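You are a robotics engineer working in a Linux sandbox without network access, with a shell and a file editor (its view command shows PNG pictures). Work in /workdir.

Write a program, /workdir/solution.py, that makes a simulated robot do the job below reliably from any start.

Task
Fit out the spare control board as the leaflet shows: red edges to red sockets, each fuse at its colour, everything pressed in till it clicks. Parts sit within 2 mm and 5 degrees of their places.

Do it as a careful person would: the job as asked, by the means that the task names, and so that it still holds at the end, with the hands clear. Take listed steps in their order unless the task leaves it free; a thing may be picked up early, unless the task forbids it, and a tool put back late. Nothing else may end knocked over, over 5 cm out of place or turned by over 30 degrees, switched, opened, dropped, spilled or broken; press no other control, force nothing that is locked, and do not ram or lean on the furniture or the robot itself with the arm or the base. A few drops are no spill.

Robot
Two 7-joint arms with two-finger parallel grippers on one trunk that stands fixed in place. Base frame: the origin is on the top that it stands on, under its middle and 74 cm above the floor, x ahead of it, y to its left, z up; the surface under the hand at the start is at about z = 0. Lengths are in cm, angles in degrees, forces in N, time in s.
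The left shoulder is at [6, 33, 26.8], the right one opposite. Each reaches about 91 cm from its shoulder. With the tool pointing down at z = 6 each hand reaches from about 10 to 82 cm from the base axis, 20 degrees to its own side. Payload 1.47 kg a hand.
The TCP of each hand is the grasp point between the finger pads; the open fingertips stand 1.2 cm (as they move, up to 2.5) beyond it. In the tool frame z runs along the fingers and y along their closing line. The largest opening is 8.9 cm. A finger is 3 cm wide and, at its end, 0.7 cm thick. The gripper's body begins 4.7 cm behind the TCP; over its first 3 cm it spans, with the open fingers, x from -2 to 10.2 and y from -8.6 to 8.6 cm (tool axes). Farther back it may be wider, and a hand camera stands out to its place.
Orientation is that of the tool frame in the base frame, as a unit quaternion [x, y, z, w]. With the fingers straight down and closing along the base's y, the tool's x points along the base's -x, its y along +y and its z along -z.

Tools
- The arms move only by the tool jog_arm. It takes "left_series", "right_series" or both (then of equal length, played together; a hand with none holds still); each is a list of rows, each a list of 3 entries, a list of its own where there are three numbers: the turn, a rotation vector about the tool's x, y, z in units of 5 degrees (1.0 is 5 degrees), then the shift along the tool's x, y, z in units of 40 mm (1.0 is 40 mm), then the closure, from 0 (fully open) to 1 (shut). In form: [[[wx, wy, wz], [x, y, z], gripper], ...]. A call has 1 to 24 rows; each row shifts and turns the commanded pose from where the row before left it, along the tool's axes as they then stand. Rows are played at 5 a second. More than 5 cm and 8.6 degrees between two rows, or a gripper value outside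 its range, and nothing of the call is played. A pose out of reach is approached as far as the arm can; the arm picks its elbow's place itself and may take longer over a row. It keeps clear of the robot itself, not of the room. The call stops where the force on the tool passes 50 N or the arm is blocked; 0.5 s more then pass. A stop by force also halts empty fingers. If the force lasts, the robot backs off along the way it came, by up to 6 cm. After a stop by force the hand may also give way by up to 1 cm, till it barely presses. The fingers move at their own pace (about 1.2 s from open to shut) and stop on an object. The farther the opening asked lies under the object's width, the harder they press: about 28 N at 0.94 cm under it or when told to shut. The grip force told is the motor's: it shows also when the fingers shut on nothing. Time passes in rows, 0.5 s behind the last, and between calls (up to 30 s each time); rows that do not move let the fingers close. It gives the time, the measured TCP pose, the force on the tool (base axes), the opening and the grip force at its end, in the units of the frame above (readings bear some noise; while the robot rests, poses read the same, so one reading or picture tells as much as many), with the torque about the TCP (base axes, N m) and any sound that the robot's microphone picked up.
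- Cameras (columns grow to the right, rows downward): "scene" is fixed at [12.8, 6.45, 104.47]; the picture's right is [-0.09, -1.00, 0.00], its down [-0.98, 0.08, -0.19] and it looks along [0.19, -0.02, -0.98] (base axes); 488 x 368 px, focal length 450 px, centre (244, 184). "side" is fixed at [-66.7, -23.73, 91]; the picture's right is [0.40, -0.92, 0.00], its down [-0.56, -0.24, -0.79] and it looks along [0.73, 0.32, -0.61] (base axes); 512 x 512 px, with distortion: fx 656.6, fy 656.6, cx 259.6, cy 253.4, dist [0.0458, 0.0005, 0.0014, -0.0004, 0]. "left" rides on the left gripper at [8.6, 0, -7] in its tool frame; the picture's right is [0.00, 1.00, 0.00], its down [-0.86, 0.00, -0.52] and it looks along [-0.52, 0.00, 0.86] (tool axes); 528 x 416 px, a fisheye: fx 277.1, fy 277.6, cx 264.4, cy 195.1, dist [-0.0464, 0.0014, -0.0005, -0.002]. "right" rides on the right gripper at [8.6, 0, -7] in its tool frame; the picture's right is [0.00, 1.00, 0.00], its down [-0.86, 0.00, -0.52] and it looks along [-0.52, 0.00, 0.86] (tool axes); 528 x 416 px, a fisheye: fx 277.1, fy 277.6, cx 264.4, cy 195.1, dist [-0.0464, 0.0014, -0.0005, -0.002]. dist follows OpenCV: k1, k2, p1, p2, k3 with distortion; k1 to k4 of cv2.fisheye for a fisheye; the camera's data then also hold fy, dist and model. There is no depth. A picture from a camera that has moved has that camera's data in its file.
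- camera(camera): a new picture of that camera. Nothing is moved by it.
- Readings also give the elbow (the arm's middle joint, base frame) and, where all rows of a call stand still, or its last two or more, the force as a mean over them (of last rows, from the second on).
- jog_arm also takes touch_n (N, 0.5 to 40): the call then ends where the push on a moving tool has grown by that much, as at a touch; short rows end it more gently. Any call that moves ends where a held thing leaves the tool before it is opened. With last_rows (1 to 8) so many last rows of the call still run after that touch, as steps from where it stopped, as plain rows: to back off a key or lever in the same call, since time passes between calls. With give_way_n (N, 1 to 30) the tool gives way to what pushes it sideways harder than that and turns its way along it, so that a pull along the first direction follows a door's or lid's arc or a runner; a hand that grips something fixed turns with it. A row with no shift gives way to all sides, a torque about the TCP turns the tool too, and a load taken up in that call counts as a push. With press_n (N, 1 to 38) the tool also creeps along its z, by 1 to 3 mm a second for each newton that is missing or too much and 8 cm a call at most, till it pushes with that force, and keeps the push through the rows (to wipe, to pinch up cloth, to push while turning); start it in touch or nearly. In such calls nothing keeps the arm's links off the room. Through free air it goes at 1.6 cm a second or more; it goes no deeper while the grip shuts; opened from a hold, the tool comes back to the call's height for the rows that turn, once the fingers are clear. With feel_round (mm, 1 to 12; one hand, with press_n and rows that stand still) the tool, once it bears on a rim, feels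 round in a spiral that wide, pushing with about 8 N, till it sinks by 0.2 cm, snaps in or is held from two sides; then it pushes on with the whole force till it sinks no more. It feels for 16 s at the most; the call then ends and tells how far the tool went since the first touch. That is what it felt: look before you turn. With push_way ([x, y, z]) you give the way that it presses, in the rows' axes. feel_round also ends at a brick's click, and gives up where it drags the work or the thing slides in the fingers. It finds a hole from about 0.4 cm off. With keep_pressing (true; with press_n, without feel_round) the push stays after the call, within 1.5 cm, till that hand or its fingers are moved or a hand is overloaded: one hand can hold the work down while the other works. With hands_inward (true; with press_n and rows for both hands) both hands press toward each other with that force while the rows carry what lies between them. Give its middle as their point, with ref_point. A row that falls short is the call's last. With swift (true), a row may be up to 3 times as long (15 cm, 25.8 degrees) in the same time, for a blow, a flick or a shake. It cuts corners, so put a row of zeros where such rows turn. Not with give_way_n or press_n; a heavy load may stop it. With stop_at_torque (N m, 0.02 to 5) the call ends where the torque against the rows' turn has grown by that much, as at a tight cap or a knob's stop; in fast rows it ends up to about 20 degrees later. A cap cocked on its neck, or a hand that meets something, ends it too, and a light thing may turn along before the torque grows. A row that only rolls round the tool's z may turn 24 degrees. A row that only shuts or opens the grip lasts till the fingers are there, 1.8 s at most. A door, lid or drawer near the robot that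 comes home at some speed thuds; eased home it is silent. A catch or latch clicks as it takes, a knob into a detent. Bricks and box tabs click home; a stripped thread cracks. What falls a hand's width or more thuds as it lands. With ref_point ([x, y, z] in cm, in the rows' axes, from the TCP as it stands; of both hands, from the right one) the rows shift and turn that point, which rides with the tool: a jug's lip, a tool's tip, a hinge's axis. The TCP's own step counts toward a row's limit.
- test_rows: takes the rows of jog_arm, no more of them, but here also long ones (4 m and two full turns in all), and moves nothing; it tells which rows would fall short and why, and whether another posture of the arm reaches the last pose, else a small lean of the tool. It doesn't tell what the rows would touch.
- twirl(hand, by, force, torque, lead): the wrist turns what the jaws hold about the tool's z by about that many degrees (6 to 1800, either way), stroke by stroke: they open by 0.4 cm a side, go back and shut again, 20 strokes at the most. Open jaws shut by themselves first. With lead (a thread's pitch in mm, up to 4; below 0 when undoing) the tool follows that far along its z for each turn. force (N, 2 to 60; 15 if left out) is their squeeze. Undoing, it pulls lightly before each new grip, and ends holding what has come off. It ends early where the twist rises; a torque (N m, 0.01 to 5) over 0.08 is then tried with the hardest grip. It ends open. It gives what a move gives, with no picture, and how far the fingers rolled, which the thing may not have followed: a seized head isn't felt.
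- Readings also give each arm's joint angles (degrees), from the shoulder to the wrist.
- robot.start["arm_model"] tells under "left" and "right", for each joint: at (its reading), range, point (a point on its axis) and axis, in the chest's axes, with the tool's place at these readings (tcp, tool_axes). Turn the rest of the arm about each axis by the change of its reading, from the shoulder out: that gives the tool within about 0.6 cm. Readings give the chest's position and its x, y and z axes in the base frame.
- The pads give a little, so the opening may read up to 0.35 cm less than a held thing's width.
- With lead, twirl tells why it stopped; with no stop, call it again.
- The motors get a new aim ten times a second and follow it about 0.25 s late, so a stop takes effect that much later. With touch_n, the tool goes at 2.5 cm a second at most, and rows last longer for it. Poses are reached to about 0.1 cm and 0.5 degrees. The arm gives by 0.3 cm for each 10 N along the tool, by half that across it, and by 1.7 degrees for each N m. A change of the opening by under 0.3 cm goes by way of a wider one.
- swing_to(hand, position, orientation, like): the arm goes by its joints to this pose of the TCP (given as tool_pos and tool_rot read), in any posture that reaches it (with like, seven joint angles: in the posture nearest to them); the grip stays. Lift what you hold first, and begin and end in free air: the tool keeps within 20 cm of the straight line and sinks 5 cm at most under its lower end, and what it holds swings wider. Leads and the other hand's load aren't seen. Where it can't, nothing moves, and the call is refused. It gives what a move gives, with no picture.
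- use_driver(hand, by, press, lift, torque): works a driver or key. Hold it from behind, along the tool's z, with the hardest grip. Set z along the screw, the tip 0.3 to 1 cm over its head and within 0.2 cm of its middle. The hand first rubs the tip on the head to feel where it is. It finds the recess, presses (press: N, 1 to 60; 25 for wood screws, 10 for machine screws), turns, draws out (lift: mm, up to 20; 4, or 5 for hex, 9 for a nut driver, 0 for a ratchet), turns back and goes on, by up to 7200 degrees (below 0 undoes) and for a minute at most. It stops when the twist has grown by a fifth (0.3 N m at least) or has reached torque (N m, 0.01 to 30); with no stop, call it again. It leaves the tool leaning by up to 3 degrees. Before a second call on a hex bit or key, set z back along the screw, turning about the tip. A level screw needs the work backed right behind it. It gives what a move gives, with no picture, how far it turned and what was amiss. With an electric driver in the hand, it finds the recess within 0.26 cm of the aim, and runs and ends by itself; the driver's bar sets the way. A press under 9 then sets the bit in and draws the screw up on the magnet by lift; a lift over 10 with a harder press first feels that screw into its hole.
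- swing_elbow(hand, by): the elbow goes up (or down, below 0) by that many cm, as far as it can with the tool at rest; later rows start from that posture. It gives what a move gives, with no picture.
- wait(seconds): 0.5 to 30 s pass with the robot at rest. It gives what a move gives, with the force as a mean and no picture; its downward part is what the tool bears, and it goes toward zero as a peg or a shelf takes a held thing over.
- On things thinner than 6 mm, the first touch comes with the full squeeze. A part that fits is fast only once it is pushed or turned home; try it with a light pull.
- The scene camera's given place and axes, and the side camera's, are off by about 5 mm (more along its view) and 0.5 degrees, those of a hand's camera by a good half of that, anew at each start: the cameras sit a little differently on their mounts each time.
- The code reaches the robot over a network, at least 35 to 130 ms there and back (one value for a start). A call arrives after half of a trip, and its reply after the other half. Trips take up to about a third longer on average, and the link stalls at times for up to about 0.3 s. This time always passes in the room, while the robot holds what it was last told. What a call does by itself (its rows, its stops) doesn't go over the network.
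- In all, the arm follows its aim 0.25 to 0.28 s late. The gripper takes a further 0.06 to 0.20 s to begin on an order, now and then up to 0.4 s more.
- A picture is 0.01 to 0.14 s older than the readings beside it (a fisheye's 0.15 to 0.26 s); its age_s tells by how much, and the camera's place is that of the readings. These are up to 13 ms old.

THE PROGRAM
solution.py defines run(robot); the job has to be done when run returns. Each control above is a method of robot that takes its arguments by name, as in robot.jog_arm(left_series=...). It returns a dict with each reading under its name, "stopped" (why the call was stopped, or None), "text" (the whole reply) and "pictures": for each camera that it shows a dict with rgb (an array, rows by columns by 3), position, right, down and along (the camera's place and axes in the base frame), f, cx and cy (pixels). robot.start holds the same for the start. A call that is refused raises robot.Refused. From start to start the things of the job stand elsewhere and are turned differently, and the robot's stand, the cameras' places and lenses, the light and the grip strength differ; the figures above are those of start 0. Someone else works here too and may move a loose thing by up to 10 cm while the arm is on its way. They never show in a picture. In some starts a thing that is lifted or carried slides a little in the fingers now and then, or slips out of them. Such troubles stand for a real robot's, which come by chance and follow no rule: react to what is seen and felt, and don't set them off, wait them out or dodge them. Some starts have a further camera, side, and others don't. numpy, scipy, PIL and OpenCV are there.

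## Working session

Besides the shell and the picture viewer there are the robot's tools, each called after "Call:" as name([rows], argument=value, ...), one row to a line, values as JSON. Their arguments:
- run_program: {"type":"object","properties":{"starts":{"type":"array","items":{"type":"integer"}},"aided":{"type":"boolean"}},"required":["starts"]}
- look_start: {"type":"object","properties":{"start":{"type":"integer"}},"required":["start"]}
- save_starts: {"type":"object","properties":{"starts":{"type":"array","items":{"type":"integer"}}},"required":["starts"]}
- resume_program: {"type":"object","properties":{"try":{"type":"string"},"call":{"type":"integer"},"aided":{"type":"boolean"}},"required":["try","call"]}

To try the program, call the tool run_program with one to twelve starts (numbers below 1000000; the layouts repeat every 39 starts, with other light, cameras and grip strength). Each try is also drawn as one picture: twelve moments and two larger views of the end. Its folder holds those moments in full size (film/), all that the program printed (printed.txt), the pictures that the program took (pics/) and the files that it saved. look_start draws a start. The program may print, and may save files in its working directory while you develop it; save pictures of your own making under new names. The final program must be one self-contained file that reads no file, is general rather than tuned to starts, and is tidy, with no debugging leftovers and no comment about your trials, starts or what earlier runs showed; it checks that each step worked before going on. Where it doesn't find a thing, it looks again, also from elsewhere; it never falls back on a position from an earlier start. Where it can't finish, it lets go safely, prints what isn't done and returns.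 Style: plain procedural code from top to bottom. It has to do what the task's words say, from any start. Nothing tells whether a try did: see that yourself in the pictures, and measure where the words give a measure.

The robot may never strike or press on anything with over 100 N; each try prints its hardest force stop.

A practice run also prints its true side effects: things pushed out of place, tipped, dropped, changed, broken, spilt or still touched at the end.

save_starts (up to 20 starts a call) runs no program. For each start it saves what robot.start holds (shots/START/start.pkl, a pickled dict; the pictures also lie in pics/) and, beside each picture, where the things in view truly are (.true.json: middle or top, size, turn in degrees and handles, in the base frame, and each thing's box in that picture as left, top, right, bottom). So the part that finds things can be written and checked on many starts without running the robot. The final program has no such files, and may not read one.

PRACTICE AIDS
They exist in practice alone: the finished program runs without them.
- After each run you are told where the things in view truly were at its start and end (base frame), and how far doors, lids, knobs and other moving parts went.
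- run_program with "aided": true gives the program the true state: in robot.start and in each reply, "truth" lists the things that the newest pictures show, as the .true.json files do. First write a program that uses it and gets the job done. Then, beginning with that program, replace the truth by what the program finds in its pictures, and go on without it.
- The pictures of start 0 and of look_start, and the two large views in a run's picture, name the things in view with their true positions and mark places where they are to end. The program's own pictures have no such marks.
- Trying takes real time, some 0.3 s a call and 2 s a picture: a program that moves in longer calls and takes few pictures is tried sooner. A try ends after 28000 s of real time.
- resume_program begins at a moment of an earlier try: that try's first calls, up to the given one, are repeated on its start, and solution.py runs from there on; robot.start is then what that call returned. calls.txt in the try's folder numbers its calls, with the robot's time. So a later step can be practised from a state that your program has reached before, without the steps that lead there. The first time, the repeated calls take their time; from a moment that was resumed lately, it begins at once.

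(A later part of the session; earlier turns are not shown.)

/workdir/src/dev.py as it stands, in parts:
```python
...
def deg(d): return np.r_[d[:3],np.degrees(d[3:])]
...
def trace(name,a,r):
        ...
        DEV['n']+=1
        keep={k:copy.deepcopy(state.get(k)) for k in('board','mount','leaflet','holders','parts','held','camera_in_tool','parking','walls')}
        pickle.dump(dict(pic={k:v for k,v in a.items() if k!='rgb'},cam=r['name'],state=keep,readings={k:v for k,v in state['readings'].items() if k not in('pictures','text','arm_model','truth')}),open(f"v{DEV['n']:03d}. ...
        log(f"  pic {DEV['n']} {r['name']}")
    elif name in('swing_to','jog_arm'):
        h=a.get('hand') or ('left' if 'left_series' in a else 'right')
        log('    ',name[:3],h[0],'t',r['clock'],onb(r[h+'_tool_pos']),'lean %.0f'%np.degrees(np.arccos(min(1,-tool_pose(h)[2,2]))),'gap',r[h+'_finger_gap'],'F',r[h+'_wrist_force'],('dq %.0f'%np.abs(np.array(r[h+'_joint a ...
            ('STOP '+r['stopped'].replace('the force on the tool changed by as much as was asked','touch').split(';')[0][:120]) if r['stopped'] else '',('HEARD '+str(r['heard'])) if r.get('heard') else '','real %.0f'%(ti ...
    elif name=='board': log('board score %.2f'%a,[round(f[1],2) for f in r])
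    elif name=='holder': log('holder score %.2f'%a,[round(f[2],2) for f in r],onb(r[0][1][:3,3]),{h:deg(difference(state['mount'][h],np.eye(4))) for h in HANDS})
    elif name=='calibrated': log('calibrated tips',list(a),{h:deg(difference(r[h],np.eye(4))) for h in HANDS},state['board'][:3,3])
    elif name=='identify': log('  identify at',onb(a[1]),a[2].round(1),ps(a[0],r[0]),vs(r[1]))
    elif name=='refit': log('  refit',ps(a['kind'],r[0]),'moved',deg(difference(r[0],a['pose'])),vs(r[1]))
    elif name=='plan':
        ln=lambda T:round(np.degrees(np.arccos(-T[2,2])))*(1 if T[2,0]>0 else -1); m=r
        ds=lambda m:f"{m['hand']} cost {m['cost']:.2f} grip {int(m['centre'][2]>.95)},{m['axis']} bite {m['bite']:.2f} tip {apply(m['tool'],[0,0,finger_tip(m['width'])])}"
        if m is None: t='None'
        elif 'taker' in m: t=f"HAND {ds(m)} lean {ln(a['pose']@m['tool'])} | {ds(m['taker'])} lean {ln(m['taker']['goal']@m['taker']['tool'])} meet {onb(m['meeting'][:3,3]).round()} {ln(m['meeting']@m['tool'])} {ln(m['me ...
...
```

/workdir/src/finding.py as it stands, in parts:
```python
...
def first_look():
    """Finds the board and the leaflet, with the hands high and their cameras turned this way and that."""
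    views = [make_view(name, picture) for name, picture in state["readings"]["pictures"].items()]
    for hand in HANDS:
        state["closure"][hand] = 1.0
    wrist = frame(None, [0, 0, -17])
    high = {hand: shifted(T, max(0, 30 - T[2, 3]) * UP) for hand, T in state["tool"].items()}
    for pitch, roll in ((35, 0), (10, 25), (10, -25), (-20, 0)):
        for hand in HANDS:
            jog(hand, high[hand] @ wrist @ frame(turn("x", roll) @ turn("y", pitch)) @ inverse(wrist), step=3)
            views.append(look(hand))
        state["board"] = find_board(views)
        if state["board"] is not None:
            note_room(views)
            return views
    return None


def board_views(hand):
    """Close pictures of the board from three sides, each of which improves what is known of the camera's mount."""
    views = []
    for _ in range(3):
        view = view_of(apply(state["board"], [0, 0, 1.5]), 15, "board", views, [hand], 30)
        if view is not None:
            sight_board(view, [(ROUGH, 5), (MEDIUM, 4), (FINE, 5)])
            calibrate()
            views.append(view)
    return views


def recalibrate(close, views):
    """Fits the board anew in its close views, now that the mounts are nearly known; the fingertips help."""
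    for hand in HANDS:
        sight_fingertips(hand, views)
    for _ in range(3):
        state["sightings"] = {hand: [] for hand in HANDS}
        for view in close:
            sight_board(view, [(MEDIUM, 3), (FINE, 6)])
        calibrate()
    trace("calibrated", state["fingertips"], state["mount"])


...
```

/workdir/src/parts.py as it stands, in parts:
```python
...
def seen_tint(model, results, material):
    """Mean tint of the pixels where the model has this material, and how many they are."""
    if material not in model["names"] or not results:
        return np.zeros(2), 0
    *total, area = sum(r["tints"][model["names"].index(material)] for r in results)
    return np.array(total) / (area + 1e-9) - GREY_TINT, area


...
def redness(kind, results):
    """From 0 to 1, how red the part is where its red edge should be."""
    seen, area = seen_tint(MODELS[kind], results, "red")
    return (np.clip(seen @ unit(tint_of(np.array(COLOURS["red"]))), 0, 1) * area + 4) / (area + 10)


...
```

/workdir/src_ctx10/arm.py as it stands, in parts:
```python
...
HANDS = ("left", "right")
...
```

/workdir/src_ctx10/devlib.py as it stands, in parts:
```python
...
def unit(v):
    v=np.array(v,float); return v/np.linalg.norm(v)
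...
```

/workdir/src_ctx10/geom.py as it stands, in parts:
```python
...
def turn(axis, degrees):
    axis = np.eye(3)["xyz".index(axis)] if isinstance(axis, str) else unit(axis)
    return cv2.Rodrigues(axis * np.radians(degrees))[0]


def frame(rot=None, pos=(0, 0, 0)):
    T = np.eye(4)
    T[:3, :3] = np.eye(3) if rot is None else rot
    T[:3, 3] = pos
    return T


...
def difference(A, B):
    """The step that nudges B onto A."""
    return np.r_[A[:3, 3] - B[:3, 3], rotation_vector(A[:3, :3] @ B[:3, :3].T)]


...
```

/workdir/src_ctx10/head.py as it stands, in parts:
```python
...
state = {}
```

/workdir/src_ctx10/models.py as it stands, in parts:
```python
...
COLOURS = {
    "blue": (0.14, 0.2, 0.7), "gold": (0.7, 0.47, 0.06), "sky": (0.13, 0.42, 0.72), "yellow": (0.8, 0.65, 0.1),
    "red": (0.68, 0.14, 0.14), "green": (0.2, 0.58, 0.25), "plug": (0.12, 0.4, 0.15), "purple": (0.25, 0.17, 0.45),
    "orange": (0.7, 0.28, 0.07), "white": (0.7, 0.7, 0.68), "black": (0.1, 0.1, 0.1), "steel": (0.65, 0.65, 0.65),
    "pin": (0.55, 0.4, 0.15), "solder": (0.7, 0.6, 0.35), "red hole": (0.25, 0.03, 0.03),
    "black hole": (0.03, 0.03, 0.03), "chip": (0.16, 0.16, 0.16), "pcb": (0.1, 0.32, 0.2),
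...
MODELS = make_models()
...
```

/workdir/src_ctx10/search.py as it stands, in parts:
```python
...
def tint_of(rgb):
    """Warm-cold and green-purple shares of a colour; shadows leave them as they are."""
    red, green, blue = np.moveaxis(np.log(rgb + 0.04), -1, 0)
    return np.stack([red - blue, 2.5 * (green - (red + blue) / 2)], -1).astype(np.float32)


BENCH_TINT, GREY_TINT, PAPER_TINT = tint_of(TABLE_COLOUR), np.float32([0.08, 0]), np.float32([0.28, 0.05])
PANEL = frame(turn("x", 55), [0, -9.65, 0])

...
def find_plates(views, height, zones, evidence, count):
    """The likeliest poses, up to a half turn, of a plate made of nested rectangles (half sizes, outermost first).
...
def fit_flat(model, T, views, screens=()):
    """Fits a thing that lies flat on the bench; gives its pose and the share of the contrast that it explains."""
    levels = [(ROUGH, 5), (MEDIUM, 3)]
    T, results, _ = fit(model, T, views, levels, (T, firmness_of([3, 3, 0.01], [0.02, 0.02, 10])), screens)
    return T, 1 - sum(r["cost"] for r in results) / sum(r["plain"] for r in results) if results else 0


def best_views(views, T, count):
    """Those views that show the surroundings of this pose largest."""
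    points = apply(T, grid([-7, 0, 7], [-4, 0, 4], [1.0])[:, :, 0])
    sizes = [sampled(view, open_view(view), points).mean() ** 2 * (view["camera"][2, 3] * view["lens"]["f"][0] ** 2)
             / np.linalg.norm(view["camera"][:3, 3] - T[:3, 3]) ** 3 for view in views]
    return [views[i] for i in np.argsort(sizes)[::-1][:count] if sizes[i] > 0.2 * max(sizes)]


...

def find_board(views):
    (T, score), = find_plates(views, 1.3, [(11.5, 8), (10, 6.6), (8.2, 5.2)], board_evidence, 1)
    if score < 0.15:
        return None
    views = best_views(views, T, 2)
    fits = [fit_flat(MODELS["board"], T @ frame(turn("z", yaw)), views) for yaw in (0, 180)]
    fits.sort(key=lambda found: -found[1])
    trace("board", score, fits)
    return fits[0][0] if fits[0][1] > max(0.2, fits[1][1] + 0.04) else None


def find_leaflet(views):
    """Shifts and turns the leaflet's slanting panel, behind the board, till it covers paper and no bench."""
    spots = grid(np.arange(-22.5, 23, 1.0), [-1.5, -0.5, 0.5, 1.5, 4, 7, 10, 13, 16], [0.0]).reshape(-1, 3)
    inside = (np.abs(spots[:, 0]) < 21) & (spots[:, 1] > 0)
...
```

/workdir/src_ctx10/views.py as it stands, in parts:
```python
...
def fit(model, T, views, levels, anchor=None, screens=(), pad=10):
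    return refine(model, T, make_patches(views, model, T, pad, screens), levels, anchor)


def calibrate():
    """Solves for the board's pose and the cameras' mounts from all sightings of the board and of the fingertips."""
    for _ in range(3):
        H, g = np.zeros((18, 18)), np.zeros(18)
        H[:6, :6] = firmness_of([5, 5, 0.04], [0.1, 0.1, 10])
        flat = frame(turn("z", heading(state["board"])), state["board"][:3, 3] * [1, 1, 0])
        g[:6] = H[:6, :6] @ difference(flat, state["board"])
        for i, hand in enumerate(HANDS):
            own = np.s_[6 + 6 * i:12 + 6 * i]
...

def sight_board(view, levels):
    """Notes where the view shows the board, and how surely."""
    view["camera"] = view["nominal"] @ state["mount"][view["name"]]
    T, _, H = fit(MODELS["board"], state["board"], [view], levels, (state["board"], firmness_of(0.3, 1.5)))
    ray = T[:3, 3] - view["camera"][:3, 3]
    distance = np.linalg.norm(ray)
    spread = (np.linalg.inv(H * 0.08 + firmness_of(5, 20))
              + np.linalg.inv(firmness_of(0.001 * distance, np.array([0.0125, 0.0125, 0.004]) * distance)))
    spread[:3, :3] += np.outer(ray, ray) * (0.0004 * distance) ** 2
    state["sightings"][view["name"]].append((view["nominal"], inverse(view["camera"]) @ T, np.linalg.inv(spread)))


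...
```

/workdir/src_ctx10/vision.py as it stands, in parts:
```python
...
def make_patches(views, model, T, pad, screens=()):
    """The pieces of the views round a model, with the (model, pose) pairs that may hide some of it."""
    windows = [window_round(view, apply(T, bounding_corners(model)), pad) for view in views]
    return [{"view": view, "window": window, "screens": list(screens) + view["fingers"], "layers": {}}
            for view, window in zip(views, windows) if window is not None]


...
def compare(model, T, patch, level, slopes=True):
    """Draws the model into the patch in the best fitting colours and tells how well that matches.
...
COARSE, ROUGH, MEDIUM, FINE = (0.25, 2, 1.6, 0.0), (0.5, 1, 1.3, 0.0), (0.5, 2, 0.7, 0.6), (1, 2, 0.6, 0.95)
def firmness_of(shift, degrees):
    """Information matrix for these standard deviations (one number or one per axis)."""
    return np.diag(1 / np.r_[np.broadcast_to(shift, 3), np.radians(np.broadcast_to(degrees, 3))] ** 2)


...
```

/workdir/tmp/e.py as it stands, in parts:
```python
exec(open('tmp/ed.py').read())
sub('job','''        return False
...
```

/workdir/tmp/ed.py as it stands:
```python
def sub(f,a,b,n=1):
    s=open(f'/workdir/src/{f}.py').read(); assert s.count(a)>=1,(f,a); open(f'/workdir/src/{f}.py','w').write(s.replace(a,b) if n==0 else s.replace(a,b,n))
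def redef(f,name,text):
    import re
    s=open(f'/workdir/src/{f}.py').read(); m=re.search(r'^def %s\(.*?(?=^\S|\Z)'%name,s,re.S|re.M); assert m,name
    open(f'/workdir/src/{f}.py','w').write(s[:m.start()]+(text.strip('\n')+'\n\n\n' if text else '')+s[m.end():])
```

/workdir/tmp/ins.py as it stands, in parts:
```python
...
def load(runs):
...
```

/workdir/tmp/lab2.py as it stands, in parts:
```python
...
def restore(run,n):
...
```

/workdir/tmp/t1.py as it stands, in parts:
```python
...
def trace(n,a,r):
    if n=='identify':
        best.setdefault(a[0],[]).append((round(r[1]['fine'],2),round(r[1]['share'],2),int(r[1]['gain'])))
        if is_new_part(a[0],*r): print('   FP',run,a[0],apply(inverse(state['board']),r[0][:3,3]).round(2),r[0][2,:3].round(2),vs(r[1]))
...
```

```bash
cd /workdir && cp -r src src_ctx11 && cat tmp/ed.py && python - <<'E'
exec(open('tmp/ed.py').read())
sub('views','''def calibrate():''','''def without_glare(colours):
    """Colours less their white part; glare hardly changes what is left."""
    return colours - colours.min(-1, keepdims=True)


MATT_BOARD = dict(MODELS["board"], colours=without_glare(MODELS["board"]["colours"]))


def matt(views):
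    return [dict(view, rgb=without_glare(view["rgb"])) for view in views]


def calibrate():''')
sub('views','def sight_board(view, levels):','def sight_board(view):')
sub('views','''    T, _, H = fit(MODELS["board"], state["board"], [view], levels, (state["board"], firmness_of(0.3, 1.5)))
''','''    known, nearly_flat = state["board"], 10 * firmness_of([1, 1, 0.5], [0.4, 0.4, 2])
    T = fit(MATT_BOARD, known, matt([view]), [(COARSE, 5), (ROUGH, 4), (MEDIUM, 3)], (known, nearly_flat), pad=30)[0]
    T, _, H = fit(MODELS["board"], T, [view], [(MEDIUM, 3), (FINE, 6)], (known, firmness_of(0.3, 1.5)))
''')
sub('finding','sight_board(view, [(ROUGH, 5), (MEDIUM, 4), (FINE, 5)])','sight_board(view)')
sub('finding','sight_board(view, [(MEDIUM, 3), (FINE, 6)])','sight_board(view)')
redef('search','find_board','''def find_board(views):
    """The board's pose, or None; its red sockets tell which way round it lies."""
    (T, score), = find_plates(views, 1.3, [(11.5, 8), (10, 6.6), (8.2, 5.2)], board_evidence, 1)
    if score < 0.15:
        return None
    views, model, fits = best_views(views, T, 2), MODELS["board"], []
    for yaw in (0, 180):
        pose, share = fit_flat(MATT_BOARD, T @ frame(turn("z", yaw)), matt(views))
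        results = [compare(model, pose, patch, FINE, False) for patch in make_patches(views, model, pose, 8)]
        fits.append((seen_tint(model, list(filter(None, results)), "red")[0] @ RED_TINT, share, pose))
    (other_red, _, _), (red, share, pose) = sorted(fits, key=lambda found: found[0])
    trace("board", score, fits)
    return pose if share > 0.5 and red > other_red + 0.35 else None
''')
sub('search','''PANEL = frame(turn("x", 55)''','''RED_TINT = unit(tint_of(np.array(COLOURS["red"])))
PANEL = frame(turn("x", 55)''')
sub('parts','seen @ unit(tint_of(np.array(COLOURS["red"])))','seen @ RED_TINT')
sub('dev',"[round(f[1],2) for f in r])\n    elif name=='holder'","[(round(f[0],2),round(f[1],2)) for f in r])\n    elif name=='holder'")
E
cat > tmp/c7.py <<'E'
exec(open('/workdir/tmp/lab2.py').read())
np.set_printoptions(precision=2)
C=pickle.load(open('/workdir/tmp/cal.pkl','rb'))
for run,close,B0,Bend,Mend,ns in C[int(sys.argv[1])::2][:6]:
    V={n:restore(run,n) for n in ns}
    state['mount']={h:np.eye(4) for h in HANDS}; state['board']=B0; state['sightings']={h:[] for h in HANDS}; state['fingertips']={}
    t=time.process_time()
    for n in close: sight_board(V[n]); calibrate()
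    recalibrate([V[n] for n in close],list(V.values()))
    print(run,'%.0fs'%(time.process_time()-t),state['board'][:3,3],*[deg(difference(state['mount'][h],np.eye(4) if '67' in run else Mend[h])) for h in HANDS],flush=True)
E
(python tmp/c7.py 0 > tmp/o0.txt 2>&1 &  python tmp/c7.py 1 > tmp/o1.txt 2>&1; wait); cat tmp/o0.txt tmp/o1.txt | cut -c1-160
```

```text
def sub(f,a,b,n=1):
    s=open(f'/workdir/src/{f}.py').read(); assert s.count(a)>=1,(f,a); open(f'/workdir/src/{f}.py','w').write(s.replace(a,b) if n==0 else s.replace(a,b,n))
def redef(f,name,text):
    import re
    s=open(f'/workdir/src/{f}.py').read(); m=re.search(r'^def %s\(.*?(?=^\S|\Z)'%name,s,re.S|re.M); assert m,name
    open(f'/workdir/src/{f}.py','w').write(s[:m.start()]+(text.strip('\n')+'\n\n\n' if text else '')+s[m.end():])
031_start75 21s [34.33 16.71 -0.01] [-0.  0.  0.  0.  0.  0.] [-0.  0.  0.  0.  0.  0.]
031_start58 20s [32.52 16.11 -0.02] [-0.01 -0.    0.    0.   -0.01  0.07] [ 0.01 -0.    0.   -0.   -0.03  0.04]
031_start5 21s [34.32 16.7   0.  ] [ 0.    0.    0.    0.   -0.   -0.03] [-0.    0.   -0.    0.    0.01 -0.01]
031_start25 23s [27.29  9.57 -0.03] [-0.  0. -0. -0.  0. -0.] [-0.  0. -0.  0.  0.  0.]
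031_start22 20s [34.36 16.66 -0.01] [ 0. -0. -0. -0. -0.  0.] [ 0. -0. -0. -0. -0.  0.]
031_start12 17s [17.54 21.08 -0.01] [ 0.01  0.   -0.    0.   -0.05  0.06] [ 0.03 -0.02 -0.01 -0.09 -0.12  0.01]
031_start67 20s [32.54 16.11 -0.03] [-0.21  0.15  0.67 -0.47  0.07  0.2 ] [ 0.11  0.17 -0.31 -0.46 -0.05  0.43]
031_start53 20s [34.39 16.73 -0.03] [ 0.   -0.    0.    0.    0.   -0.01] [-0.   -0.    0.    0.    0.01 -0.01]
031_start34 23s [34.37 16.65 -0.04] [-0. -0. -0. -0.  0. -0.] [-0.  0.  0.  0.  0. -0.]
031_start23 20s [34.44 16.73 -0.02] [-0.  0.  0.  0. -0.  0.] [ 0. -0. -0. -0.  0. -0.]
031_start17 19s [34.35 16.68  0.02] [ 0.  0.  0.  0. -0.  0.] [ 0. -0. -0. -0. -0.  0.]
031_start1 21s [34.32 16.66  0.02] [ 0.  0. -0.  0. -0. -0.] [ 0.  0. -0.  0. -0. -0.]
```

```bash
cd /workdir && cat tmp/lg.py; sed -n 422,1090p runs/031_start5/log.txt | grep -v '^     \|  pic \|TRAVEL' | cut -c1-210 | head -90
```

```text
import sys,re
run=sys.argv[1]; pat=sys.argv[2] if len(sys.argv)>2 else ''; n=int(sys.argv[3]) if len(sys.argv)>3 else 60; full=len(sys.argv)>4
L=open(f'/workdir/runs/{run}/log.txt').read().splitlines()
if pat.isdigit(): i0=int(pat)
else: i0=next((i for i,l in enumerate(L) if re.search(pat,l)),0)
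k=0
for i,l in enumerate(L[i0:],i0):
    if l.startswith('MOVED') and '-69.0' in l: continue
    if not full and (re.match(r' +(swi|jog) ',l) and 'HEARD' not in l and 'STOP' not in l or re.match(r' +pic',l)): continue
    l=re.sub(r' +',' ',l).replace('[ ','[').replace(' ]',']'); l=re.sub(r'stopped in row \d+ \(\w+ hand\): ','',l); l=re.sub(r' real \d+','',l); l=re.sub(r'(?<![\d])0\.',r'.',l)
    print(i,l[:200]); k+=1
    if k>=n: break
  refit blue fuse [27.46 -8.82  0.46] up [-0.01  0.99 -0.15] [err 4,-9,-4 tilt 99/105] moved [ 0.   -0.   -0.09  1.23  0.35  0.42] sh 0.94 fi 0.74 hue 0.94 lead 0.00 g 596 GOOD
PLAN blue fuse [27.46 -8.82  0.46] up [-0.01  0.99 -0.15] [err 4,-9,-4 tilt 99/105] None
SHOVE blue fuse [27.46 -8.82  0.46] up [-0.01  0.99 -0.15] [err 4,-9,-4 tilt 99/105] ('right', np.float64(10.2), array([29.38, -5.65,  1.49]), array([-1.64, -7.34, -0.  ]), array([38.32]))
  identify at [27.6 -9.   0.7] [4.3 0.  0.1 0.  0.1 0.  0.  2.2 0. ] blue fuse [27.47 -8.82  0.51] up [ 0.01 -0.99 -0.17] [err 5,-9,1 tilt 100/105] sh 0.90 fi 0.65 hue 0.94 lead 0.00 g 377 GOOD
  refit blue fuse [27.48 -8.82  0.46] up [ 0.   -0.99 -0.16] [err 6,-9,-4 tilt 99/105] moved [-0.   -0.   -0.06  0.73  0.09  0.34] sh 0.90 fi 0.63 hue 0.94 lead 0.00 g 376 GOOD
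PLAN blue fuse [27.48 -8.82  0.46] up [ 0.   -0.99 -0.16] [err 6,-9,-4 tilt 99/105] None
SHOVE blue fuse [27.48 -8.82  0.46] up [ 0.   -0.99 -0.16] [err 6,-9,-4 tilt 99/105] ('right', np.float64(3.2), array([28.84, -6.77,  1.79]), array([-1.44, -5.84, -0.  ]), array([54.74]))
  identify at [26.8 -9.   0.7] [3.8 0.  0.  0.  0.1 0.  0.  2.2 0. ] blue fuse [27.02 -9.06  0.34] up [-0.   -1.    0.05] [err 2,-5,4 tilt 87/90] sh 0.91 fi 0.77 hue 0.95 lead 0.00 g 348 GOOD
  refit blue fuse [27.03 -9.04  0.27] up [ 0.   -1.    0.02] [err 3,-4,-3 tilt 89/90] moved [ 0.   -0.02 -0.03 -2.17  0.42  0.04] sh 0.91 fi 0.74 hue 0.94 lead 0.00 g 349 GOOD
PLAN blue fuse [27.03 -9.04  0.27] up [ 0.   -1.    0.02] [err 3,-4,-3 tilt 89/90] down left cost 26.67 grip 1,0 bite 0.15 tip [ 0.   -1.15  0.66] lean 47 -> 47 to [-12.   -11.78   0.24]
  refit blue fuse [27.02 -9.04  0.25] up [ 0.   -1.    0.01] [err 2,-4,-5 tilt 90/90] moved [ 0.02  0.01 -0.01 -0.52  0.12  0.68] sh 0.77 fi 0.61 hue 0.10 lead 0.00 g 435 bad
  identify at [ 3.2 -7.8  0.7] [6.7 0.  0.8 5.1 0.  0.  0.  0.  1.2] terminal block [ 3.25 -7.81  1.13] up [-0.01 -0.05  1.  ] [err 1,-1,3 tilt 3/0] sh 0.91 fi 0.67 hue 0.95 lead 0.00 g 545 GOOD
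  refit terminal block [ 3.28 -7.82  1.12] up [ 0.   -0.01  1.  ] [err 4,-2,2 tilt 1/0] moved [-0.08 -0.03 -0.01 -0.57  2.28 -0.25] sh 0.90 fi 0.64 hue 0.95 lead 0.00 g 537 GOOD
  identify at [26.8 -9.   0.7] [3.9 0.1 0.1 0.  0.1 0.  0.  1.2 0. ] blue fuse [26.96 -9.    0.2 ] up [-0.04  0.99  0.13] [err -4,1,-10 tilt 82/90] sh 0.82 fi 0.72 hue 0.90 lead 0.00 g 699 GOOD
  identify at [26.8 -9.   0.7] [3.9 0.1 0.1 0.  0.1 0.  0.  1.2 0. ] radio module [26.7  -8.88  0.76] up [ 0.05  0.82 -0.57]  sh 0.31 fi 0.07 hue 0.30 lead 0.00 g 272 bad
  refit blue fuse [26.96 -9.    0.25] up [-0.    0.99  0.12] [err -4,1,-5 tilt 83/90] moved [-0.01  0.    0.06 -0.04  1.89 -0.03] sh 0.82 fi 0.71 hue 0.89 lead 0.00 g 698 GOOD
PLAN blue fuse [26.96 -9.    0.25] up [-0.    0.99  0.12] [err -4,1,-5 tilt 83/90] down left cost 25.84 grip 1,0 bite 0.16 tip [0.   1.26 0.93] lean 49 -> 56 to [-12.38 -12.6    0.24]
SHOVE blue fuse [26.96 -9.    0.25] up [-0.    0.99  0.12] [err -4,1,-5 tilt 83/90] ('right', np.float64(5.9), array([27.3 , -7.65,  1.58]), array([ 0.57, -5.94, -0.  ]), array([57.81]))
  identify at [30.8  2.2  0.7] [4.6 0.  0.1 0.  0.3 0.  0.6 0.  0. ] radio module [30.34  1.73  1.31] up [-0.02 -0.01  1.  ] [err 5,0,1 tilt 1/0] sh 0.92 fi 0.79 hue 0.70 lead 0.84 g 1136 GOOD
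  refit radio module [30.36  1.72  1.27] up [-0.   -0.01  1.  ] [err 8,-2,-3 tilt 0/0] moved [-0.04 -0.   -0.04  0.5   0.7  -0.09] sh 0.92 fi 0.78 hue 0.70 lead 0.84 g 1145 GOOD
  identify at [26.8 -9.   0.7] [3.8 0.1 0.  0.  0.1 0.  0.  1.4 0. ] blue fuse [27.03 -9.05  0.26] up [-0.01  0.99  0.13] [err 3,-4,-4 tilt 83/90] sh 0.85 fi 0.68 hue 0.95 lead 0.00 g 686 GOOD
  refit blue fuse [27.02 -9.05  0.28] up [-0.    0.99  0.12] [err 3,-4,-2 tilt 83/90] moved [ 0.    0.    0.02 -0.04  0.5  -0.  ] sh 0.85 fi 0.68 hue 0.95 lead 0.00 g 685 GOOD
PLAN blue fuse [27.02 -9.05  0.28] up [-0.    0.99  0.12] [err 3,-4,-2 tilt 83/90] down left cost 26.77 grip 1,0 bite 0.16 tip [0.   1.26 0.77] lean 48 -> 55 to [ -5.9  -13.44   0.24]
  refit blue fuse [26.97 -9.05  0.27] up [-0.    0.99  0.13] [err -3,-4,-3 tilt 83/90] moved [ 0.04  0.04 -0.01  0.09 -0.23  0.23] sh 0.81 fi 0.69 hue 0.07 lead 0.00 g 473 bad
  identify at [26.8 -9.   0.7] [3.8 0.2 0.1 0.  0.1 0.  0.  1.1 0. ] blue fuse [26.98 -8.95  0.23] up [-0.01  0.99  0.14] [err -2,5,-7 tilt 82/90] sh 0.84 fi 0.73 hue 0.83 lead 0.00 g 725 GOOD
  refit blue fuse [26.97 -8.95  0.26] up [-0.    0.99  0.13] [err -2,5,-3 tilt 82/90] moved [-0.    0.    0.04 -0.19  0.82 -0.12] sh 0.84 fi 0.73 hue 0.82 lead 0.00 g 725 GOOD
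PLAN blue fuse [26.97 -8.95  0.26] up [-0.    0.99  0.13] [err -2,5,-3 tilt 82/90] down left cost 25.53 grip 1,0 bite 0.15 tip [0.   1.33 0.86] lean 52 -> 52 to [-14.37 -10.66   0.24]
SHOVE blue fuse [26.97 -8.95  0.26] up [-0.    0.99  0.13] [err -2,5,-3 tilt 82/90] ('right', np.float64(2.9), array([28.15, -8.19,  1.43]), array([-1.91, -5.35, -0.  ]), array([47.45]))
  identify at [26.8 -9.   0.7] [4.  0.1 0.1 0.  0.1 0.  0.  1.4 0. ] blue fuse [27.06 -9.03  0.39] up [-0.12  0.97 -0.2 ] [err 6,-3,9 tilt 102/90] sh 0.74 fi 0.65 hue 0.93 lead 0.00 g 622 GOOD
  refit blue fuse [27.06 -9.03  0.49] up [-0.11  0.97 -0.23] [err 6,-3,19 tilt 103/90] moved [ 0.    0.01  0.13 -1.54  0.68 -0.12] sh 0.72 fi 0.64 hue 0.92 lead 0.00 g 598 GOOD
PLAN blue fuse [27.06 -9.03  0.49] up [-0.11  0.97 -0.23] [err 6,-3,19 tilt 103/90] down right cost 22.74 grip 0,2 bite 0.15 tip [0.85 0.83 0.91] lean 38 -> 43 to [-6.15 13.48  0.24]
  refit blue fuse [26.96 -9.11  0.55] up [-0.11  0.97 -0.23] [err -4,-10,25 tilt 103/90] moved [0.02 0.12 0.06 0.27 0.   0.5 ] sh 0.83 fi 0.67 hue 0.94 lead 0.00 g 169 GOOD
  refit blue fuse [26.99 -9.09  0.55] up [-0.11  0.97 -0.22] [err -1,-9,25 tilt 103/90] moved [-0.02 -0.03 -0.    0.18 -0.03 -0.3 ] sh 0.59 fi 0.54 hue 0.94 lead 0.00 g 118 GOOD
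  at grasp tool off [-0.07  0.03 -0.   -0.07  0.04  0.42]
  identify at [27.6 -9.   0.7] [3.7 0.  0.  0.  0.  0.  0.  2.2 0. ] blue fuse [27.8  -8.82  0.29] up [0.02 1.   0.03] [err 2,-2,-1 tilt 88/90] sh 0.87 fi 0.69 hue 0.94 lead 0.00 g 300 GOOD
  refit blue fuse [27.8  -8.82  0.26] up [0.   1.   0.01] [err 3,-2,-4 tilt 90/90] moved [-0.   -0.01 -0.   -1.83 -0.27 -0.11] sh 0.87 fi 0.68 hue 0.94 lead 0.00 g 299 GOOD
PLAN blue fuse [27.8  -8.82  0.26] up [0.   1.   0.01] [err 3,-2,-4 tilt 90/90] None
SHOVE blue fuse [27.8  -8.82  0.26] up [0.   1.   0.01] [err 3,-2,-4 tilt 90/90] ('right', np.float64(9.6), array([28.66, -7.  ,  1.49]), array([-0.06, -6.02, -0.  ]), array([55.04]))
  identify at [27.6 -9.   0.7] [3.7 0.1 0.  0.  0.1 0.  0.  1.2 0. ] blue fuse [27.82 -8.86  0.26] up [-0.02  0.99  0.12] [err 4,-6,-4 tilt 83/90] sh 0.82 fi 0.70 hue 0.82 lead 0.00 g 577 GOOD
  refit blue fuse [27.82 -8.86  0.27] up [-0.    0.99  0.11] [err 4,-6,-3 tilt 83/90] moved [-0.    0.    0.02  0.14  0.79 -0.03] sh 0.81 fi 0.69 hue 0.82 lead 0.00 g 576 GOOD
PLAN blue fuse [27.82 -8.86  0.27] up [-0.    0.99  0.11] [err 4,-6,-3 tilt 83/90] down left cost 29.79 grip 1,0 bite 0.15 tip [0.   1.4  0.97] lean 58 -> 58 to [ -8.37 -13.06   0.24]
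  refit blue fuse [27.76 -8.84  0.27] up [-0.01  0.99  0.12] [err -1,-5,-3 tilt 83/90] moved [ 0.05  0.03 -0.   -0.01 -0.14 -0.13] sh 0.78 fi 0.71 hue 0.18 lead 0.00 g 433 bad
  identify at [27.6 -9.   0.7] [3.7 0.1 0.1 0.  0.1 0.  0.  1.  0. ] blue fuse [27.76 -8.79  0.14] up [-0.03 -0.99  0.15] [err -2,0,-16 tilt 81/90] sh 0.79 fi 0.68 hue 0.72 lead 0.00 g 625 GOOD
  refit blue fuse [27.75 -8.8   0.25] up [ 0.   -0.99  0.14] [err -2,0,-5 tilt 82/90] moved [ 0.    0.    0.12 -1.32 -1.36 -0.16] sh 0.77 fi 0.64 hue 0.72 lead 0.00 g 610 GOOD
PLAN blue fuse [27.75 -8.8   0.25] up [ 0.   -0.99  0.14] [err -2,0,-5 tilt 82/90] FIT left cost 16.95 grip 1,0 bite 0.15 tip [ 0.   -1.38  1.06] lean 54 -> -28 to [ 6.2  -2.4   1.75]
  refit blue fuse [27.76 -8.85  0.27] up [ 0.   -0.99  0.14] [err -2,-6,-3 tilt 82/90] moved [-0.03  0.03  0.02 -0.19 -0.18  1.05] sh 0.80 fi 0.69 hue 0.13 lead 0.00 g 459 bad
  identify at [27.6 -9.   0.7] [3.7 0.1 0.1 0.  0.1 0.  0.  1.  0. ] blue fuse [27.75 -8.77  0.15] up [-0.08 -0.99  0.13] [err -3,2,-15 tilt 83/90] sh 0.78 fi 0.66 hue 0.64 lead 0.00 g 722 GOOD
  refit blue fuse [27.75 -8.78  0.15] up [-0.08 -0.99  0.13] [err -2,2,-15 tilt 83/90] moved [-0.   -0.   -0.    0.    0.08  0.17] sh 0.78 fi 0.66 hue 0.64 lead 0.00 g 720 GOOD
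PLAN blue fuse [27.75 -8.78  0.15] up [-0.08 -0.99  0.13] [err -2,2,-15 tilt 83/90] None
SHOVE blue fuse [27.75 -8.78  0.15] up [-0.08 -0.99  0.13] [err -2,2,-15 tilt 83/90] ('right', np.float64(11.6), array([29.02, -6.6 ,  1.46]), array([-1.16, -6.52, -0.  ]), array([53.04]))
MOVED module holder ([17.2, 2.8, 0.7], -134.0) ([17.3, 2.7, 0.7], -134.0)
  identify at [27.6 -9.   0.7] [4.  0.1 0.1 0.  0.1 0.  0.  1.3 0. ] blue fuse [27.82 -8.83  0.21] up [-0.01  0.99  0.15] [err 5,-3,-9 tilt 82/90] sh 0.69 fi 0.62 hue 0.80 lead 0.00 g 599 GOOD
  refit blue fuse [27.82 -8.82  0.27] up [0.   0.99 0.14] [err 5,-3,-3 tilt 82/90] moved [-0.    0.    0.07 -0.18  0.96 -0.17] sh 0.68 fi 0.62 hue 0.81 lead 0.00 g 597 GOOD
PLAN blue fuse [27.82 -8.82  0.27] up [0.   0.99 0.14] [err 5,-3,-3 tilt 82/90] FIT left cost 18.84 grip 1,0 bite 0.15 tip [0.   1.36 1.06] lean 55 -> -28 to [ 6.2  -2.4   1.75]
SHOVE blue fuse [27.82 -8.82  0.27] up [0.   0.99 0.14] [err 5,-3,-3 tilt 82/90] ('right', np.float64(6.2), array([28.85, -7.3 ,  1.57]), array([-0.94, -5.87, -0.  ]), array([57.09]))
  identify at [27.6 -9.   0.7] [3.8 0.1 0.1 0.  0.1 0.  0.  1.  0. ] blue fuse [27.74 -8.77  0.22] up [-0.01  0.99  0.16] [err -3,2,-8 tilt 81/90] sh 0.84 fi 0.76 hue 0.81 lead 0.00 g 695 GOOD
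  refit blue fuse [27.74 -8.78  0.26] up [-0.    0.99  0.16] [err -4,2,-4 tilt 81/90] moved [-0.    0.    0.04  0.02  0.71 -0.07] sh 0.84 fi 0.74 hue 0.81 lead 0.00 g 698 GOOD
PLAN blue fuse [27.74 -8.78  0.26] up [-0.    0.99  0.16] [err -4,2,-4 tilt 81/90] down left cost 27.75 grip 1,0 bite 0.15 tip [0.   1.37 1.04] lean 53 -> 53 to [-12.14 -11.6    0.23]
  refit blue fuse [27.72 -8.86  0.27] up [-0.01  0.99  0.15] [err -5,-6,-3 tilt 81/90] moved [-0.03  0.06  0.01 -0.49 -0.25  1.13] sh 0.81 fi 0.69 hue 0.09 lead 0.00 g 505 bad
  identify at [27.6 -9.   0.7] [3.9 0.1 0.1 0.  0.1 0.  0.  1.  0. ] blue fuse [27.75 -8.79  0.16] up [-0.05 -0.99  0.15] [err -3,0,-14 tilt 81/90] sh 0.81 fi 0.69 hue 0.67 lead 0.00 g 700 GOOD
  refit blue fuse [27.75 -8.8   0.25] up [ 0.   -0.99  0.15] [err -3,0,-4 tilt 82/90] moved [ 0.    0.    0.1  -1.75 -2.24 -0.06] sh 0.80 fi 0.66 hue 0.66 lead 0.00 g 692 GOOD
PLAN blue fuse [27.75 -8.8   0.25] up [ 0.   -0.99  0.15] [err -3,0,-4 tilt 82/90] down left cost 29.00 grip 1,0 bite 0.15 tip [ 0.   -1.39  0.98] lean 57 -> 65 to [ -9.6  -11.78   0.24]
SHOVE blue fuse [27.75 -8.8   0.25] up [ 0.   -0.99  0.15] [err -3,0,-4 tilt 82/90] ('right', np.float64(10.3), array([29.02, -6.73,  1.52]), array([-1.44, -6.41, -0.  ]), array([56.21]))
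MOVED module holder ([17.3, 2.7, 0.7], -134.0) ([17.3, 2.7, 0.7], -133.0)
  identify at [27.6 -9.   0.7] [4.1 0.1 0.1 0.  0.1 0.  0.  1.3 0. ] blue fuse [27.82 -8.81  0.24] up [-0.01  0.99  0.13] [err 4,-1,-5 tilt 82/90] sh 0.70 fi 0.64 hue 0.83 lead 0.00 g 629 GOOD
  refit blue fuse [27.81 -8.81  0.27] up [-0.    0.99  0.13] [err 4,-1,-3 tilt 83/90] moved [0.   0.   0.03 0.07 0.83 0.02] sh 0.69 fi 0.64 hue 0.83 lead 0.00 g 624 GOOD
PLAN blue fuse [27.81 -8.81  0.27] up [-0.    0.99  0.13] [err 4,-1,-3 tilt 83/90] FIT left cost 19.57 grip 1,0 bite 0.16 tip [0.   1.45 1.2 ] lean 62 -> -20 to [ 6.2  -2.4   1.75]
  refit blue fuse [27.73 -8.86  0.25] up [-0.    0.99  0.11] [err -4,-6,-4 tilt 84/90] moved [ 0.03  0.08 -0.   -0.73  0.25  0.74] sh 0.76 fi 0.70 hue 0.37 lead 0.00 g 359 GOOD
  refit blue fuse [27.72 -8.85  0.26] up [-0.    0.99  0.11] [err -6,-5,-4 tilt 84/90] moved [ 0.02  0.01  0.01 -0.19  0.19 -0.03] sh 0.74 fi 0.68 hue 0.83 lead 0.00 g 385 GOOD
  at grasp tool off [-0.04  0.01  0.16  0.15 -0.15  0.18]
MOVED module holder ([17.3, 2.7, 0.7], -133.0) ([16.2, 3.1, 0.7], -135.0)
  identify at [27.6 -9.   0.7] [7.8 0.1 0.1 0.  0.1 0.  0.  1.1 0. ] blue fuse [27.59 -8.98  0.65] up [-0.07  0.96  0.27] [err -18,81,35 tilt 74/90] sh 0.38 fi 0.21 hue 0.43 lead 0.00 g 186 bad
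  identify at [27.6 -9.   0.7] [7.9 0.1 0.1 0.  0.1 0.  0.  1.  0. ] blue fuse [27.64 -9.05  1.13] up [ 0.54  0.51 -0.67] [err -13,74,83 tilt 132/90] sh 0.48 fi 0.11 hue 0.50 lead 0.00 g 227 bad
holder score 0.64 [0.66, 0.86, 0.7, 0.66] [-21.32   2.61  -0.  ] {'left': array([ 0.16, -0.07, -0.16,  0.13,  0.13, -0.12]), 'right': array([ 0.01, -0.05,  0.07,  0.07,  0.26, -0.07])}
holder score 0.52 [0.47, 0.47, 0.46, 0.53] [22.44 -3.18 -0.  ] {'left': array([ 0.16, -0.07, -0.16,  0.13,  0.13, -0.12]), 'right': array([ 0.01, -0.05,  0.07,  0.07,  0.26, -0.07])}
  identify at [27.6 -9.8  0.7] [3.5 0.1 0.  0.  0.1 0.  0.  1.  0. ] blue fuse [27.81 -9.78  0.34] up [ 0.17 -0.95 -0.26] [err 4,1,4 tilt 105/90] sh 0.78 fi 0.70 hue 0.77 lead 0.00 g 558 GOOD
  refit blue fuse [27.81 -9.78  0.6 ] up [ 0.19 -0.94 -0.28] [err 4,1,30 tilt 106/90] moved [-0.    0.01  0.27 -1.36  0.12 -0.11] sh 0.76 fi 0.65 hue 0.75 lead 0.00 g 547 GOOD
PLAN blue fuse [27.81 -9.78  0.6 ] up [ 0.19 -0.94 -0.28] [err 4,1,30 tilt 106/90] None
SHOVE blue fuse [27.81 -9.78  0.6 ] up [ 0.19 -0.94 -0.28] [err 4,1,30 tilt 106/90] ('right', np.float64(4.9), array([28.02, -7.78,  1.85]), array([ 1.13, -6.45, -0.  ]), array([56.98]))
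MOVED module holder ([16.2, 3.1, 0.7], -135.0) ([16.3, 3.0, 0.7], -135.0)
  identify at [27.6 -9.8  0.7] [3.8 0.2 0.  0.  0.1 0.  0.  1.1 0. ] blue fuse [27.82 -9.84  0.25] up [-0.04  0.99  0.14] [err 5,-5,-5 tilt 82/90] sh 0.83 fi 0.67 hue 0.62 lead 0.00 g 686 GOOD
  refit blue fuse [27.82 -9.84  0.27] up [-0.    0.99  0.14] [err 5,-5,-3 tilt 82/90] moved [-0.    0.    0.02  1.15  1.68 -0.04] sh 0.82 fi 0.67 hue 0.62 lead 0.00 g 680 GOOD
PLAN blue fuse [27.82 -9.84  0.27] up [-0.    0.99  0.14] [err 5,-5,-3 tilt 82/90] FIT left cost 19.19 grip 1,0 bite 0.16 tip [0.   1.38 1.09] lean 56 -> -26 to [ 6.2  -2.4   1.75]
  refit blue fuse [27.73 -9.82  0.27] up [-0.01  0.99  0.13] [err -4,-3,-3 tilt 83/90] moved [ 0.08  0.04  0.02 -0.67  0.19  0.54] sh 0.80 fi 0.71 hue 0.23 lead 0.00 g 443 bad
  identify at [27.6 -9.8  0.7] [3.7 0.1 0.1 0.  0.1 0.  0.  1.1 0. ] blue fuse [27.76 -9.77  0.17] up [0.01 0.99 0.15] [err -1,2,-13 tilt 82/90] sh 0.71 fi 0.62 hue 0.69 lead 0.00 g 646 GOOD
  refit blue fuse [27.75 -9.77  0.26] up [-0.01  0.99  0.14] [err -2,1,-3 tilt 82/90] moved [ 0.    0.    0.1  -1.07 -0.52  0.15] sh 0.71 fi 0.61 hue 0.69 lead 0.00 g 645 GOOD
PLAN blue fuse [27.75 -9.77  0.26] up [-0.01  0.99  0.14] [err -2,1,-3 tilt 82/90] FIT left cost 14.71 grip 1,0 bite 0.16 tip [0.   1.4  1.11] lean 57 -> -25 to [ 6.2  -2.4   1.75]
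  refit blue fuse [27.73 -9.82  0.28] up [-0.01  0.99  0.13] [err -4,-4,-2 tilt 82/90] moved [-0.02  0.05  0.02 -0.27  0.16  0.02] sh 0.78 fi 0.72 hue 0.34 lead 0.00 g 395 GOOD
  refit blue fuse [27.74 -9.83  0.27] up [-0.01  0.99  0.13] [err -4,-4,-3 tilt 83/90] moved [-0.   -0.   -0.01 -0.04  0.12  0.11] sh 0.77 fi 0.71 hue 0.54 lead 0.00 g 490 GOOD
  at grasp tool off [ 0.06 -0.02  0.16  0.16  0.05  0.08]
```

```bash
cd /workdir && grep -n "SHOVE\|at grasp" runs/031_start5/log.txt | awk -F: '$1>420{print $1}' | tr '\n' ' '; for n in $(grep -n "SHOVE" runs/031_start5/log.txt | awk -F: '$1>420{print $1}' | head -5); do python tmp/lg.py 031_start5 $((n-1)) 14 f | grep -v "pic\|identify" | cut -c1-170 | head -9; echo; done; ls runs/031_start5 | grep -v '^v[0-9]'
```

```text
424 446 525 588 624 644 733 759 813 852 933 1012 1092 423 SHOVE blue fuse [27.46 -8.82 .46] up [-.01 .99 -.15] [err 4,-9,-4 tilt 99/105] ('right', np.float64(10.2), array([29.38, -5.65, 1.49]), array([-1.64, -7.34, -.]), arr
424  swi r t 530.4 [22.76 -5.41 11.8] lean 31 gap .0 F [-.2, -.4, -.2] dq 0
425  swi r t 532.1 [24.55 -5.1 10.46] lean 34 gap .0 F [-.1, .5, .3] dq 1
426  swi r t 533.8 [26.34 -4.81 9.5] lean 36 gap .0 F [.1, -1.5, .1] dq 2
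427  swi r t 535.5 [28.11 -4.7 8.81] lean 38 gap .0 F [.5, -.8, .5] dq 0
428  jog r t 536.2 [28.12 -4.68 8.89] lean 38 gap .0 F [.2, -.1, -.1]
429  jog r t 539.0 [28. -4.99 4.22] lean 38 gap .0 F [-.4, .2, 1.6] STOP touch
430  jog r t 539.9 [27.98 -4.99 4.22] lean 38 gap .0 F [-.2, -.5, .9] STOP touch
431  jog r t 542.5 [28.11 -4.65 9.26] lean 38 gap .0 F [-.3, .2, .0]

445 SHOVE blue fuse [27.48 -8.82 .46] up [. -.99 -.16] [err 6,-9,-4 tilt 99/105] ('right', np.float64(3.2), array([28.84, -6.77, 1.79]), array([-1.44, -5.84, -.]), array(
446  swi r t 562.3 [23.39 -5.98 12.56] lean 34 gap .0 F [.0, -.5, -1.0] dq 1
447  swi r t 564.1 [25.12 -6.26 12.62] lean 42 gap .0 F [.2, .0, -.3] dq 0
448  swi r t 565.8 [26.26 -6.33 13.92] lean 49 gap .0 F [-.7, -.1, .2] dq 1
449  swi r t 567.4 [26.74 -6.02 16.5] lean 55 gap .0 F [.6, .0, -.1] dq 0
450  swi r t 568.4 [26.93 -6. 8.62] lean 55 gap .0 F [.2, -.1, .3] dq 1
451  jog r t 569.1 [26.91 -6.01 8.66] lean 55 gap .0 F [.4, -.1, .4]
452  jog r t 571.7 [26.91 -6.46 3.82] lean 55 gap .0 F [.3, -.4, 1.1]
453  jog r t 573.3 [26.8 -6.55 3.25] lean 55 gap .0 F [.3, -.5, .9] STOP touch

524 SHOVE blue fuse [26.96 -9. .25] up [-. .99 .12] [err -4,1,-5 tilt 83/90] ('right', np.float64(5.9), array([27.3 , -7.65, 1.58]), array([.57, -5.94, -.]), array([57.81
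525  swi l t 685.1 [-12.96 -.4 19.84] lean 14 gap .0 F [1.3, .0, .4] dq 3
526  swi l t 687.1 [-30.9 -38.46 27.33] lean 0 gap .0 F [.3, .5, .0] dq 1
527  swi r t 689.8 [25.52 -6.47 8.32] lean 58 gap .0 F [-.2, -.3, -.1] dq 0
528  jog r t 690.6 [25.5 -6.47 8.33] lean 58 gap .0 F [-.1, .3, -.4]
529  jog r t 693.1 [25.67 -6.29 3.54] lean 58 gap .0 F [1.3, -.6, .1]
530  jog r t 694.5 [25.68 -6.24 3.18] lean 58 gap .0 F [.4, -.3, .2] STOP touch
531  jog r t 697.0 [25.54 -6.48 8.2] lean 58 gap .0 F [.7, -.7, .3]
532  swi r t 698.3 [23.58 -7.17 19.65] lean 31 gap .0 F [.1, .2, -.4] dq 7

587 SHOVE blue fuse [26.97 -8.95 .26] up [-. .99 .13] [err -2,5,-3 tilt 82/90] ('right', np.float64(2.9), array([28.15, -8.19, 1.43]), array([-1.91, -5.35, -.]), array([4
588  swi l t 781.4 [-13.25 -2.07 19.69] lean 14 gap .01 F [-.7, -1.1, -.2] dq 1
589  swi l t 783.9 [-30.97 -38.34 27.34] lean 0 gap .01 F [.6, -.1, -.3] dq 0
590  swi r t 785.7 [26.47 -7.36 8.52] lean 47 gap .0 F [.0, -.1, .0] dq 0
591  jog r t 786.4 [26.47 -7.32 8.56] lean 47 gap .0 F [.0, -.4, .2]
592  jog r t 789.0 [26.78 -7. 3.67] lean 47 gap .0 F [.5, .3, .2]
593  jog r t 790.2 [26.82 -6.93 3.38] lean 48 gap .0 F [-.9, .1, 1.1] STOP touch
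594  jog r t 792.8 [26.49 -7.27 8.26] lean 48 gap .0 F [.4, -.5, .1]
595  swi r t 794.1 [23.45 -7.51 19.62] lean 31 gap .0 F [.3, -.1, -.9] dq 4

643 SHOVE blue fuse [27.8 -8.82 .26] up [. 1. .01] [err 3,-2,-4 tilt 90/90] ('right', np.float64(9.6), array([28.66, -7. , 1.49]), array([-.06, -6.02, -.]), array([55.04]
644  swi r t 861.0 [24.33 -7.32 11.94] lean 29 gap .02 F [-.6, -.2, .6] dq 1
645  swi r t 863.1 [25.02 -6.99 11.24] lean 42 gap .02 F [-.6, .1, -1.3] dq 0
646  swi r t 864.7 [26.75 -6.53 8.41] lean 55 gap .02 F [-.2, -.5, -.6] dq 1
647  jog r t 865.4 [26.75 -6.52 8.41] lean 55 gap .02 F [.3, .3, 1.1]
648  jog r t 868.0 [26.64 -6.36 3.36] lean 55 gap .02 F [.6, -.8, 1.0]
649  jog r t 869.1 [26.71 -6.42 3.21] lean 55 gap .02 F [.1, -.3, 1.0] STOP touch
650  jog r t 871.6 [26.7 -6.43 8.23] lean 55 gap .02 F [-.1, .2, -.6]
651  swi r t 873.2 [24.24 -7.33 19.66] lean 31 gap .02 F [.1, .4, -.7] dq 2

calls.txt
film
film.png
log.txt
pics
printed.txt
solution.py
start.pkl
swings.pkl
```

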